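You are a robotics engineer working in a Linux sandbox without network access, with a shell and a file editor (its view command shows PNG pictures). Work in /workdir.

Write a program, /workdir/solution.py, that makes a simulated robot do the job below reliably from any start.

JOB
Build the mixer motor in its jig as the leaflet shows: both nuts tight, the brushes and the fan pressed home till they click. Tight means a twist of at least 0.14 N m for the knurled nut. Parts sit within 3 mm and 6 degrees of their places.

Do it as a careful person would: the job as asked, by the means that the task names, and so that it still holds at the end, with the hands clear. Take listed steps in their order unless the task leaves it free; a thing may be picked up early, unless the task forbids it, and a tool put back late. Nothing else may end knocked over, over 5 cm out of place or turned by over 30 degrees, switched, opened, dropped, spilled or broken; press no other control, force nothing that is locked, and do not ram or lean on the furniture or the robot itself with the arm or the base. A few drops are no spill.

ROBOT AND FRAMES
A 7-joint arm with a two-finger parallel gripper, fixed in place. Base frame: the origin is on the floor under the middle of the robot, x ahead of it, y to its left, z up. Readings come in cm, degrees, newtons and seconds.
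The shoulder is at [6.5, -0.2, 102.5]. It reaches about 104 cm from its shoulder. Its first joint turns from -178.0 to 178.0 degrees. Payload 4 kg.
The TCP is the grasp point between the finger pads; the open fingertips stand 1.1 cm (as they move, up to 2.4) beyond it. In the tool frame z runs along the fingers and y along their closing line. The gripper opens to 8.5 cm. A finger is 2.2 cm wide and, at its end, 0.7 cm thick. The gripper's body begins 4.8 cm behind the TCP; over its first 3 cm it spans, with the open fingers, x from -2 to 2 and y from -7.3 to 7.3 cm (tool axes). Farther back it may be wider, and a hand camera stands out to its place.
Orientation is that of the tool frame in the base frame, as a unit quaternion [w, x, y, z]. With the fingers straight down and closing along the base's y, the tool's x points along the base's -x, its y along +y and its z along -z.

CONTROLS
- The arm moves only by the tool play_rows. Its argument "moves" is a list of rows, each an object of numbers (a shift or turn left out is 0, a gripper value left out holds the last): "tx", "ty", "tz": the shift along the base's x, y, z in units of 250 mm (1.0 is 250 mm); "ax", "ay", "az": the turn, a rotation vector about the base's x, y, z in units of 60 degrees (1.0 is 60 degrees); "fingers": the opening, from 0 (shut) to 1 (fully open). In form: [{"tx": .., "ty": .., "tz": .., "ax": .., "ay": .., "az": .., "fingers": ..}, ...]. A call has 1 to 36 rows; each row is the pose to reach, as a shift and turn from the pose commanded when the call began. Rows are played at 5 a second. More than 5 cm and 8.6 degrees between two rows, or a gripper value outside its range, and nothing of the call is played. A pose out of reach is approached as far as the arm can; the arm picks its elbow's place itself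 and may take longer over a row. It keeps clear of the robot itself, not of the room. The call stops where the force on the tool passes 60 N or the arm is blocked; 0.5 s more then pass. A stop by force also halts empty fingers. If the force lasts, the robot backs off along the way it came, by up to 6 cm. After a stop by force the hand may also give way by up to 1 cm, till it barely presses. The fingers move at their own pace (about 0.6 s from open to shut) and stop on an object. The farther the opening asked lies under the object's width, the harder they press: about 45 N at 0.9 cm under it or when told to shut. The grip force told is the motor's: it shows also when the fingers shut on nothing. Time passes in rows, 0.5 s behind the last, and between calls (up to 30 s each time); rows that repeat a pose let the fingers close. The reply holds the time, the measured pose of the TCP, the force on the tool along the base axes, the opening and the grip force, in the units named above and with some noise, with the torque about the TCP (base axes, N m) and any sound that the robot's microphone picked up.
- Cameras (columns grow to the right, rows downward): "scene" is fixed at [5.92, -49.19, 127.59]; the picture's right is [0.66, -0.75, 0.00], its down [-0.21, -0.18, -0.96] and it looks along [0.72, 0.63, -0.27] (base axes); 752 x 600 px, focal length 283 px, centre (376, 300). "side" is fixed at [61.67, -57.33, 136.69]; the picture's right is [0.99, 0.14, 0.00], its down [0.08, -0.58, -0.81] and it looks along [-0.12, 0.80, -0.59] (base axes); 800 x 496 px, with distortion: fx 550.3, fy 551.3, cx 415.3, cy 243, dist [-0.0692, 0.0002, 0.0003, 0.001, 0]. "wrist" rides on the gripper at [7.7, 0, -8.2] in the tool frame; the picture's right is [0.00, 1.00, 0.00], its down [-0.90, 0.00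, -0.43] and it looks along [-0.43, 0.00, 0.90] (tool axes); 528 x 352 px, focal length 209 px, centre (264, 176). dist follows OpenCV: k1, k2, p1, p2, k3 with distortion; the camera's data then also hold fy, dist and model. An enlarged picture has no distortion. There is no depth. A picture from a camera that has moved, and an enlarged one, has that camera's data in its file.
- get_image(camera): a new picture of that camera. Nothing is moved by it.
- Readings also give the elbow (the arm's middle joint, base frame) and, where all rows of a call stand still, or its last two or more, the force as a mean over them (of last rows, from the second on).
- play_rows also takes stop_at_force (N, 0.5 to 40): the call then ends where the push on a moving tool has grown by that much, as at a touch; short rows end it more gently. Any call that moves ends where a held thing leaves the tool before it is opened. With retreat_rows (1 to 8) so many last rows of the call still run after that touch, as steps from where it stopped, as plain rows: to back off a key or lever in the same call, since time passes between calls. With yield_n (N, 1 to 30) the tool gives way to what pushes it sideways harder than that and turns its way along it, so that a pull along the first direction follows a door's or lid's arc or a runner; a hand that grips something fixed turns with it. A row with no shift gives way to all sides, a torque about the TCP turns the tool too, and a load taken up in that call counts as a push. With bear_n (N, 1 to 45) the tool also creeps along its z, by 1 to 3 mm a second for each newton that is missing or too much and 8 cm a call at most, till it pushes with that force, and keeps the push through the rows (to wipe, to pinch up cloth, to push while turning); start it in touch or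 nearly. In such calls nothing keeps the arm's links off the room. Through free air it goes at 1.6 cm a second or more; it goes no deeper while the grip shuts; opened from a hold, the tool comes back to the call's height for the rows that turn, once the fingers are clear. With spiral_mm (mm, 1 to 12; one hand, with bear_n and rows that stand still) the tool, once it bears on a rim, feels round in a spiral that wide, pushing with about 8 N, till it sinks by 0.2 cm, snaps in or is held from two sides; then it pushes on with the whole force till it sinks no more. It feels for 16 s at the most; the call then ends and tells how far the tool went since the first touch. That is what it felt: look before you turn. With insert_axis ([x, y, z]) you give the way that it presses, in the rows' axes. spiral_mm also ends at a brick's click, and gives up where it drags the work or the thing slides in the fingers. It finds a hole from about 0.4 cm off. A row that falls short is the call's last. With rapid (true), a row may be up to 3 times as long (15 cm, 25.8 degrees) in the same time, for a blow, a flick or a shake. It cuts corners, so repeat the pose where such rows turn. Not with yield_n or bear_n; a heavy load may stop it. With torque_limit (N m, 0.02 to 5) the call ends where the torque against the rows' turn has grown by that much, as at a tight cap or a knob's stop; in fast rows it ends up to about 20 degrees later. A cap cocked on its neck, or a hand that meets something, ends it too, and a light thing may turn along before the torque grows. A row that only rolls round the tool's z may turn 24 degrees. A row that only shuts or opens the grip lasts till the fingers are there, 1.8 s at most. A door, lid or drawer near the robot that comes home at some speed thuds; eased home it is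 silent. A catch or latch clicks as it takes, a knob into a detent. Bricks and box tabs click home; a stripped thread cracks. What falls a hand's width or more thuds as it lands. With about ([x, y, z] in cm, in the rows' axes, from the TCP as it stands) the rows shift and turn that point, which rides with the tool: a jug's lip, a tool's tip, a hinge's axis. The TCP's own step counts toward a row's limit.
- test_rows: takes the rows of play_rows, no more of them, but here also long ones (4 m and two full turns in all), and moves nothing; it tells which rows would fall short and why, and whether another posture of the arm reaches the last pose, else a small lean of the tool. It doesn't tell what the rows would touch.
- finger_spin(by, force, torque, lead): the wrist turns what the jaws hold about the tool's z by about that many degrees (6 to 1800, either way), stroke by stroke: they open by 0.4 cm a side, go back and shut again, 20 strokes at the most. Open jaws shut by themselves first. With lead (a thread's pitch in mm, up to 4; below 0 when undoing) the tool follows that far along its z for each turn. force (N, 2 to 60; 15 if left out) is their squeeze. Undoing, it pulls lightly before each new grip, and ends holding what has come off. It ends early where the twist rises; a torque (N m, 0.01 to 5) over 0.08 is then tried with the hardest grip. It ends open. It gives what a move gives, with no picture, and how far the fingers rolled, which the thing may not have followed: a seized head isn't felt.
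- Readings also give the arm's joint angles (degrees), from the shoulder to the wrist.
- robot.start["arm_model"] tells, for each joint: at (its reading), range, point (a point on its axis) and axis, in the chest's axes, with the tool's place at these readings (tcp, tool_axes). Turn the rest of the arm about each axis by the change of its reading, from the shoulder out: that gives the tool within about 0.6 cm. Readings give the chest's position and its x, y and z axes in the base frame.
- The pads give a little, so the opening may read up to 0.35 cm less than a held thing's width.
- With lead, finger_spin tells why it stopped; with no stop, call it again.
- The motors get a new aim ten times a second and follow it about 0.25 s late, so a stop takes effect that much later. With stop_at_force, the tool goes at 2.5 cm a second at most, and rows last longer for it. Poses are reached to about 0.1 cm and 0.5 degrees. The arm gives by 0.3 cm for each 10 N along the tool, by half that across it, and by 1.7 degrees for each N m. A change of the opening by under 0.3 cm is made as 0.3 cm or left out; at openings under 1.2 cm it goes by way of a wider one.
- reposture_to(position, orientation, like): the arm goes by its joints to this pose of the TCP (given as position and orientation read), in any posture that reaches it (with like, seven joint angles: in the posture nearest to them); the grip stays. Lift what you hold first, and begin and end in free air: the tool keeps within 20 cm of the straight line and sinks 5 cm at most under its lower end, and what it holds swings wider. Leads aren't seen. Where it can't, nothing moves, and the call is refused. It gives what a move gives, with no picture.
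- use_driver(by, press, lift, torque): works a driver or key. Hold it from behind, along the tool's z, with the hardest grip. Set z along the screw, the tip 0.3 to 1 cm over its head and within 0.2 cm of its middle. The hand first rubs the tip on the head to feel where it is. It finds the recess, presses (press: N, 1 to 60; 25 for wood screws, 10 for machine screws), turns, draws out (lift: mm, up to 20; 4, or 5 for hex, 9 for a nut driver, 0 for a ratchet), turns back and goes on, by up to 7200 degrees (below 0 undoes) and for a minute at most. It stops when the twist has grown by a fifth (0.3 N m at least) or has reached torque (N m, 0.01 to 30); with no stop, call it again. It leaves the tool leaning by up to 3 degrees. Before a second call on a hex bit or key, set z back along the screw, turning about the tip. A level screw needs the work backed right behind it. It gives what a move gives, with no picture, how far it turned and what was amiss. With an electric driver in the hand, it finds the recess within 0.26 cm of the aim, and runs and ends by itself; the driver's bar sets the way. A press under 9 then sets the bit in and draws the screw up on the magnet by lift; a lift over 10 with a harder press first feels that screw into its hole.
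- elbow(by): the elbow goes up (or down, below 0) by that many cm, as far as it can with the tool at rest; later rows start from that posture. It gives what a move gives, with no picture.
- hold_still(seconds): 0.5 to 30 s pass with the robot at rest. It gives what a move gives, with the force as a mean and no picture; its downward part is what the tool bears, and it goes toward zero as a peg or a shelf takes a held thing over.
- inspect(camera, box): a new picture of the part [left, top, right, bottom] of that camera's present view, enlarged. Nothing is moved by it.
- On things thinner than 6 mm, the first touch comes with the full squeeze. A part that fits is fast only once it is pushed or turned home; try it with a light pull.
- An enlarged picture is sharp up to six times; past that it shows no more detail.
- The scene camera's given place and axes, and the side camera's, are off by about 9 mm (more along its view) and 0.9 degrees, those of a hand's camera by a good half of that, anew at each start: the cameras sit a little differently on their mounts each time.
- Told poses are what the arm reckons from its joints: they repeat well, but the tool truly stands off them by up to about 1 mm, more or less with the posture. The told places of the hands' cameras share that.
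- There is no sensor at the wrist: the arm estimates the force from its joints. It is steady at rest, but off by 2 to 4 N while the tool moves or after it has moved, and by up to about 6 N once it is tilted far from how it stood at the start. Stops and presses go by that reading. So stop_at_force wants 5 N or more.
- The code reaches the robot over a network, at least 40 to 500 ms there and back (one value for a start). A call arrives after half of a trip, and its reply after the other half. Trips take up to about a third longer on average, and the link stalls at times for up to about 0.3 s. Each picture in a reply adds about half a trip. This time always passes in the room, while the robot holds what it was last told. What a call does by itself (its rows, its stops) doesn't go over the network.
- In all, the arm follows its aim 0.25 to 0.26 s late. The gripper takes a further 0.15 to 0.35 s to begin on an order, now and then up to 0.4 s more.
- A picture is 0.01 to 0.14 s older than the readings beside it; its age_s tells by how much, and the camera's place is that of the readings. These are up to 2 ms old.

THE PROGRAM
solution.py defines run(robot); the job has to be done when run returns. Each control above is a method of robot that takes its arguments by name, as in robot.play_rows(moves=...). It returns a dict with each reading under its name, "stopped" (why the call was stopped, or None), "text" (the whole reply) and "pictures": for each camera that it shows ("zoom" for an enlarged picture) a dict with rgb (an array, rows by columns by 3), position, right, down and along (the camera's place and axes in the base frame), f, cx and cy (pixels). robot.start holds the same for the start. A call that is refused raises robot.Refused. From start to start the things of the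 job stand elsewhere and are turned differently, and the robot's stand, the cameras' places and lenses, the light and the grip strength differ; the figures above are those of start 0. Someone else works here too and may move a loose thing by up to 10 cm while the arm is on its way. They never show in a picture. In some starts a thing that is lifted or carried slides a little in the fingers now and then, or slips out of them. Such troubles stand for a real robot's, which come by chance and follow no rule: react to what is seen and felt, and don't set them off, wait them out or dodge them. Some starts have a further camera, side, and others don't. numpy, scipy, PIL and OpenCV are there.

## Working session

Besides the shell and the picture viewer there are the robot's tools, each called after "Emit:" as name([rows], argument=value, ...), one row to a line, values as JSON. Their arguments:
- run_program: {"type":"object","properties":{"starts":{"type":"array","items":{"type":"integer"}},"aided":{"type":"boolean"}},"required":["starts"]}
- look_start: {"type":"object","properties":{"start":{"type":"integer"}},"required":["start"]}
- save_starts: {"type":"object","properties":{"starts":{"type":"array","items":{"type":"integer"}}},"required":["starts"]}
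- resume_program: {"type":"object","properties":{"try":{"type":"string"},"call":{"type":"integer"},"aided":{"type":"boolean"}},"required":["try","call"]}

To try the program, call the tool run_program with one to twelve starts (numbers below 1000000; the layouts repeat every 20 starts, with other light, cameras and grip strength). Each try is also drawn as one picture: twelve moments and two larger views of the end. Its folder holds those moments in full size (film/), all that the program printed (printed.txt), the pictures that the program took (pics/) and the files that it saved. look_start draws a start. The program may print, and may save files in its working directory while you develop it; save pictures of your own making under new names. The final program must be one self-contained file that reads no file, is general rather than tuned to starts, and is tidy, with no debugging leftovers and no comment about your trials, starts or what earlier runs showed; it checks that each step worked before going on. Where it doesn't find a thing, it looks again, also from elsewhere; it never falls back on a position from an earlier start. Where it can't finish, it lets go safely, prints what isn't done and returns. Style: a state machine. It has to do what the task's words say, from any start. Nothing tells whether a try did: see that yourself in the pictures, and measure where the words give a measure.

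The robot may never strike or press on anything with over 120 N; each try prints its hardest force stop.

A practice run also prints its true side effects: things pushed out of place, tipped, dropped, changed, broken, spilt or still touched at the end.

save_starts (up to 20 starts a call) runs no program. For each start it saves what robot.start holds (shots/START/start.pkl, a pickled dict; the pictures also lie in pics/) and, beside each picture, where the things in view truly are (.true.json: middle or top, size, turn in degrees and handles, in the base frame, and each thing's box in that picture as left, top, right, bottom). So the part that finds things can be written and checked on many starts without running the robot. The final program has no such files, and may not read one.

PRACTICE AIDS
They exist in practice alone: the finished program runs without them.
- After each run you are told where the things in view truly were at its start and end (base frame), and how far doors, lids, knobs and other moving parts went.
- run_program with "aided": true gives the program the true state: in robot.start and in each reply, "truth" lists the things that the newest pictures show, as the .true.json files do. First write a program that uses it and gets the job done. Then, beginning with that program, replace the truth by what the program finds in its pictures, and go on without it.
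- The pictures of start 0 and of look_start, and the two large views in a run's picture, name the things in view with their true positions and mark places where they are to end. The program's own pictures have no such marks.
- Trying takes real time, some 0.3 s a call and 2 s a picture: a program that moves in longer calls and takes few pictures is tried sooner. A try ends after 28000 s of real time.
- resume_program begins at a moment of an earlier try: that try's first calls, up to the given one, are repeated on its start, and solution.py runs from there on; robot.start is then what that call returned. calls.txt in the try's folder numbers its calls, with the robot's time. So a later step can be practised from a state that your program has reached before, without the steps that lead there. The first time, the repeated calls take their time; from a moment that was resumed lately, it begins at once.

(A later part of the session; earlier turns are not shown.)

```bash
cd /workdir && sed -n 1996,2272p solution.py
```

```text
    # -- after a trouble

    def recover(self):
        if self.held:
            return "withdraw" if self.entering else "set_down"
        return "verify" if self.entering else "choose" if self.bench else "survey"

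    def withdraw(self):
        """Draw the part back out the way it came, to put it down and take it anew."""
        self.entering = not self.edge_on(self.backed_off(), 0.3, 12)
        return "release" if self.entering else "set_down"

    def slipped(self):
        """The part has left the fingers: it may be on its way into the motor, or anywhere on the table."""
        thing = self.held
        thing.pose, thing.examined = self.arm.tool @ inv(self.hold), False
        self.held = self.grasp = self.hold = None
        self.arm.go(shift(z=3) @ self.arm.tool, 0.8)
        self.entering = bool(self.placing) and math.dist(thing.centre[:2], self.jig.centre[:2]) < 9
        if self.entering:
            return "trace"
        self.bench.lose(thing)
        return "survey"

    def leave(self):
        """Ease down whatever is still in the hand, and draw the hand clear."""
        if self.arm.gripping:
            height = self.room().lowest(self.arm.tool, self.arm.opening) - self.bench.height
            self.edge_on(shift(z=-height) @ self.arm.tool, 0.4)
            self.let_go()
        self.held = None
        if self.bench:
            self.rise()
        return None

    # -- finding things

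    def glide(self, polar):
        """Move through the free air high over the bench."""
        arm = self.arm
        for _ in range(4):
            if arm.play(eased(arm, arm.here(), np.array(polar, float), 4.0), FULL_OPEN):
                return
            if not arm.shied:
                break
        raise Trouble("the arm was stopped on its way")

    def survey(self):
        """Take pictures all over the table; each new search does so from other places."""
        arm, level, self.entering = self.arm, self.arm.shoulder[2] + 4.5, False
        if self.bench:
            self.rise()
        else:
            arm.go(shift(z=max(0.0, level + 2 - arm.tool[2, 3])) @ arm.tool, 3.0, FULL_OPEN)
            arm.reposture(0)
        self.views, span = [], SPAN
        for ring, (distance, lean, spacing) in enumerate(RINGS):
            bearings = np.arange(span[1] - self.searches * 0.4 % 1 * spacing, span[0] - spacing / 2, -spacing)
            bearings, views = bearings[::-1] if ring == 1 else bearings, []
            for bearing in bearings:
                self.glide([bearing, distance - 2 * (self.searches % 3), level, 0, lean, 0])
                views.append(arm.look([132, 12 - 6 * ring, 396, 188 - 6 * ring]))
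            if arm.eye.table is None:
                arm.eye.table = table_colour([view.rgb for view in views])
            seen = [bearing for bearing, view in zip(bearings, views)
                    if hue_map(view, "table")[:120, 130:400].mean() > 0.05]
            span = np.clip((min(seen) - 18, max(seen) + 18), *SPAN) if seen else span
            self.views += [view for view in views if hue_map(view, "table").mean() > 0.02]
        self.searches += 1
        return "take_stock" if self.bench else "calibrate"

    def calibrate(self):
        """Find the jig, and with it the true place of the hand camera."""
        arm, views = self.arm, []
        placed = find_jig(self.views, table_height(self.views))
        if placed is None:
            raise Trouble("the jig is not in sight")
        jig = Thing("jig", placed)
        bearing, top = arm.polar(placed)[0], placed[:3, 3] + 1.8 * Z
        for roll, lean, height in ((-120, (0, 0), 22), (-120, (0, 0), 36), (0, (0, 0), 36), (0, (0, 0), 22),
                                   (0, (30, 0), 21), (0, (-30, 0), 21), (0, (0, -28), 21), (120, (0, 0), 22)):
            rotation = arm.from_polar([bearing, 1, 0, *lean, roll])[:3, :3]
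            self.glide(arm.polar(pose(top + rotation[:, 2] * height / rotation[2, 2], rotation)))
            arm.raise_elbow(6)
            views.append(arm.look_at(jig.skin[::20], 2.0))
        jig.pose, misfit = calibrate(arm.eye, views, placed)
        if misfit > 0.12:
            raise Trouble("the views of the jig disagree")
        self.jig, self.bench = jig, Bench(jig.pose[2, 3])
        self.bench.things.append(jig)
        return "take_stock"

    def missing(self):
        return [kind for kind in KINDS for _ in range(KINDS[kind].count - len(self.bench.all(kind)))]

    def take_stock(self):
        """Strike out what is no longer in its place, and find what is missing."""
        bench = self.bench
        if not bench.all("leaflet"):
            bench.things += find_leaflet(Chart(bench, self.views, self.jig.centre, 70, 0.8), self.arm.shoulder)
        chart = Chart(bench, self.views, self.jig.centre, 62)
        bench.outline = table_outline(chart)
        for thing in list(bench.things):
            if thing.kind in KINDS and not thing.fitted and not still_there(chart, thing):
                bench.lose(thing)
        census(chart, self.missing(), self.first_chart)
        self.views, self.first_chart = None, self.first_chart or chart
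        return "survey" if self.searches == 1 and (self.missing() or not bench.all("leaflet")) else "choose"

    def refute(self, thing, why):
        """Strike out a thing that was likely never there, and look for it anew."""
        self.bench.lose(thing)
        self.bench.mirages.append(thing)
        raise Trouble(why, "survey")

    def examine(self, thing):
        """Look at a loose thing from close by, to see just how it lies; in doubt, from a third side too."""
        if thing.doubts > 2:
            self.refute(thing, f"the {thing.kind} can't be made out")
        views = self.views_of(thing)
        placed, share, flat = fit_closely(self.bench, thing, views)
        if share > 0.15 and (share < 0.36 or not flat):
            views.append(self.view_of(thing, views, 2.0))
            placed, share, flat = fit_closely(self.bench, thing, views)
        if share < (0.28 if thing.solid.size > 3 else 0.33):
            self.refute(thing, f"the {thing.kind} is not where it was seen")
        if thing.rolled and flat:
            placed, thing.shifts = placed @ shift(z=0.7) @ spin(X, 90) @ shift(z=-0.7), 1
        thing.pose, thing.flat, thing.examined = placed, flat, True

    # -- choosing what to pick up, and how

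    def choose(self):
        self.entering, self.placing = False, None
        if len(self.done) == len(STEPS) or self.troubles > PATIENCE:
            return "leave"
        loose = [thing for thing in self.bench.loose() if thing.kind == self.step.kind]
        if not loose:
            self.reason = f"no {self.step.kind} is to be found"
            return "survey" if self.searches < 9 else "leave"
        self.arm.raise_elbow(35)
        self.part = min(loose, key=lambda thing: np.linalg.norm(thing.centre - self.jig.centre) - 30 * thing.shifts)
        self.examine(self.part)
        return "plan"

    def step_cost(self, thing, *ignored):
        return grasp_for_step(self.arm, self.room(thing, *ignored), thing, self.step, self.frame)

    def stage(self, thing):
        """Where to shift a thing: the step's part so that the step can follow, any other out of the way."""
        def sequel(shifted):
            if thing is self.part:
                handy = 1.5 * Z - unit((shifted.centre - self.arm.shoulder) * (1, 1, 0))
                return min(self.step_cost(shifted, thing)[0], 13 - 3 * shifted.pose[:3, 2] @ handy)
            distance = np.linalg.norm(shifted.centre - self.part.centre)
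            tilt = 0 if thing.kind in ("armature", "sleeve") else between(shifted.pose[:3, 2], Z)
            return 6 * ramp(distance, 16, 8) + tilt / 15

        return Staging(self.arm, self.bench, thing, sequel)

    def neighbours(self, thing):
        """The other loose things, the nearest first, each with its distance."""
        tree = cKDTree(thing.skin)
        others = [(tree.query(other.skin)[0].min(), other) for other in self.bench.loose() if other is not thing]
        return sorted(others, key=lambda pair: pair[0])

    def way_to_shift(self, thing, chain=()):
        """The thing and a grasp to shift it by; or, if others hinder that, one of them and a grasp for that."""
        near = [other for distance, other in self.neighbours(thing) if distance < 6 and other not in chain]
        loads = [other for other in near if lies_on(other, thing)]
        if not loads and thing.shifts < 3:
            options = []
            for placed in either_end(thing.kind, thing.pose):
                thing.pose = placed
                options.append((*self.stage(thing).grasp(), placed))
            _, grasp, thing.pose = min(options, key=lambda option: option[0])
            if grasp:
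                return thing, grasp
        for other in (loads or near)[:3] if len(chain) < 2 else ():
            found = self.way_to_shift(other, (*chain, thing))
            if found:
                return found
        return None

    def next_move(self):
        """What to pick up next, by which grasp, and whether it is only to be shifted."""
        part, loose = self.part, self.bench.loose()
        for thing in loose if not self.done else ():
            found = thing is not part and crowds(thing, self.frame) and self.way_to_shift(thing, (part,))
            if found:
                return (*found, True)
        cost, grasp = self.step_cost(part)
        covered = any(lies_on(other, part) for other in loose if other is not part)
        if grasp and not covered and (part.flat or part.shifts > 1) and (cost < FAIR or part.shifts):
            return part, grasp, False
        if part.shifts and not grasp:
            loose.sort(key=lambda thing: min(np.linalg.norm(thing.centre - at.centre) for at in (part, self.jig)))
            for thing in loose[1:5]:
                found = self.step_cost(part, thing)[1] and self.way_to_shift(thing, (part,))
                if found:
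                    return (*found, True)
        found = self.way_to_shift(part)
        if found:
            return (*found, True)
        if grasp:
            return part, grasp, False
        if part.cornered:
            self.refute(part, f"there is no way to grasp the {part.kind}")
        part.cornered = True
        raise Trouble(f"there is no way to grasp the {part.kind}")

    def plan(self):
        """Settle on the next move, looking closely at whatever the hand or the thing would pass narrowly."""
        doubtful = [other for distance, other in self.neighbours(self.part) if distance < 1.0 and not other.examined]
        if not doubtful:
            thing, grasp, self.staging = self.next_move()
            self.chosen = (thing, grasp)
            tools = [thing.pose @ grasp.hold @ shift(z=-back) for back in (0, 2, 4.5)]
            opening = open_wide(grasp.grip)
            doubtful = [other for other in self.bench.loose() if not other.examined
                        and (other is thing or min(hand_gap(tool, opening, other.skin) for tool in tools) < 0.9)]
        for other in doubtful:
            self.examine(other)
        return "plan" if doubtful else "pick"

    def pick(self):
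        self.take(*self.chosen)
        self.arm.go(shift(z=4) @ self.origin, 0.7)
        self.held.rolled = False
        if self.held.kind == "brush" and not self.staging:
            self.check_carbon()
        return "set_down" if self.staging else "bring"

    def way_back(self):
        """The tool's pose where the held thing was taken; if that is far out, as much nearer as there is room for."""
        room, goal, load = self.room(), self.origin, carry(inv(self.grasp.hold), self.held.solid.skin)
        outward = (goal[:3, 3] - self.arm.shoulder) * (1, 1, 0)

        def gap(tool):
            points = carry(tool, load)
            return min(room.hand_gap(tool, self.arm.opening + 0.8, 2.0), room.tree.query(points)[0].min(),
                       inset(self.bench.outline, points).min())

        for _ in range(min(10, int(np.linalg.norm(outward)) - 76)):
            nearer = pose(-unit(outward)) @ goal
            if gap(nearer) < gap(goal) or self.arm.spare(nearer) < 0:
                break
            goal = nearer
        return goal

    def set_down(self):
        """Put the held thing down on bare table; or back where it was, if it is slipping or no place is found."""
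        arm, thing, goal = self.arm, self.held, None
        for _ in range(3):
            if not self.check_hold() and goal is not None:
                break
            at_origin = apart(arm.tool, shift(z=4) @ self.origin) < 0.5
            placed = None if self.unsure and at_origin else self.stage(thing).best(self.hold, self.grasp.grip.width)[1]
            goal = self.way_back() if placed is None else placed @ self.hold
            goal = shift(z=max(0.0, self.bench.height + 0.12 - hand_lowest(goal, self.grasp.grip.width))) @ goal
            if placed is None and at_origin:
                break
            self.travel(shift(z=3 if placed is not None else 4) @ goal)
        if self.edge_on(shift(z=0.7) @ goal, 0.5, 9):
            arm.go(shift(z=0.5) @ goal, 0.2)
            arm.go(goal, 0.1, stop_at_force=7)
        self.check_hold(least=1)
        self.let_go()
        thing.examined, thing.flat, thing.shifts = False, True, thing.shifts + (placed is not None)
        arm.go(arm.tool @ shift(z=-4.5), 0.8)
        if placed is None:
            raise Trouble(f"the {thing.kind} had to be put back", "choose")
        if topples(thing.kind, placed):
            self.bench.lose(thing)
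            raise Trouble(f"the {thing.kind} had to be left to topple", "survey")
        return "choose"
```

View /workdir/runs/100_start439/film.png

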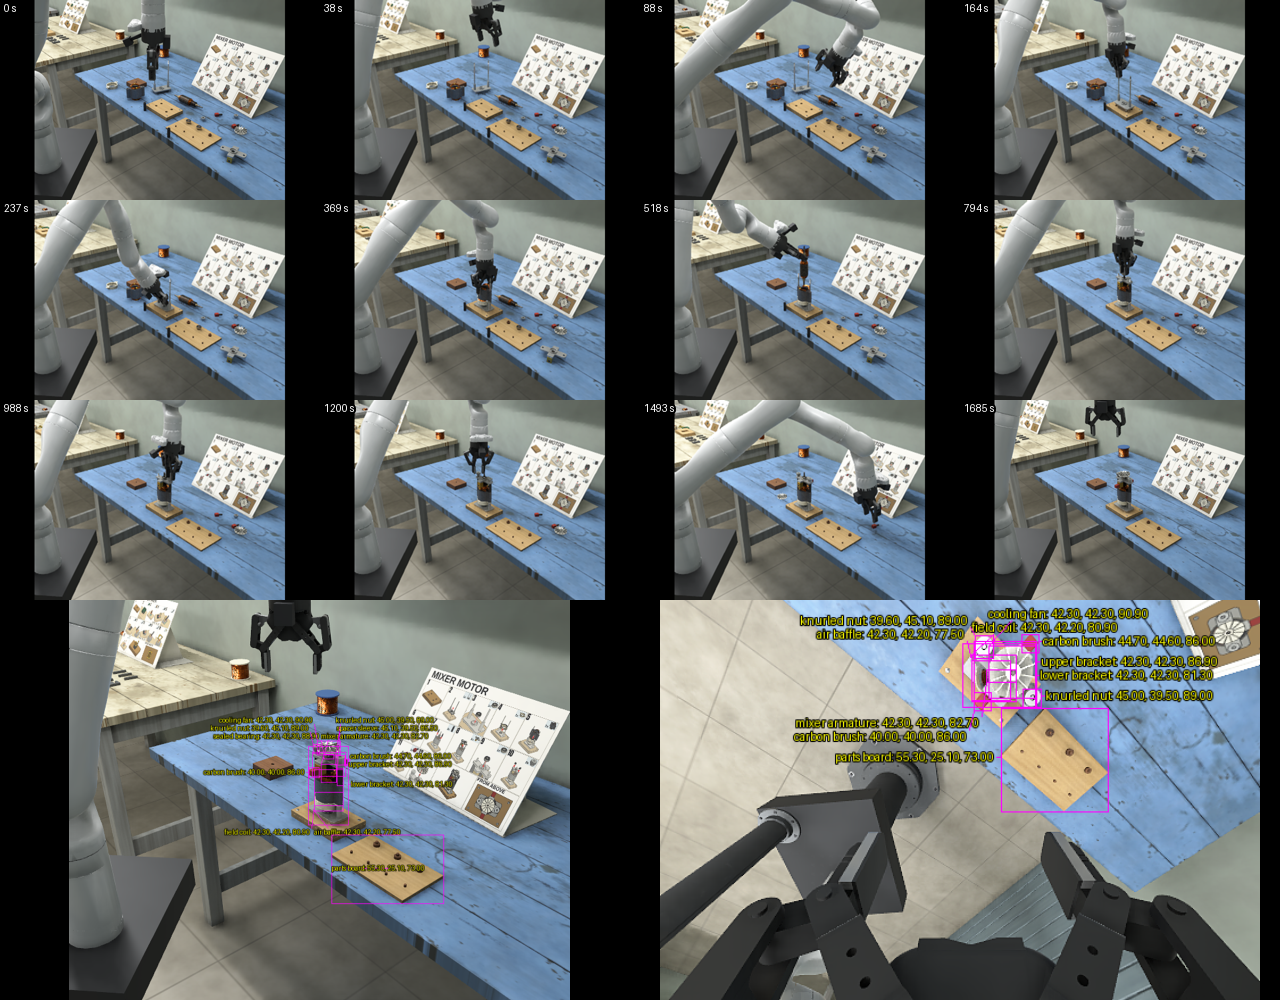

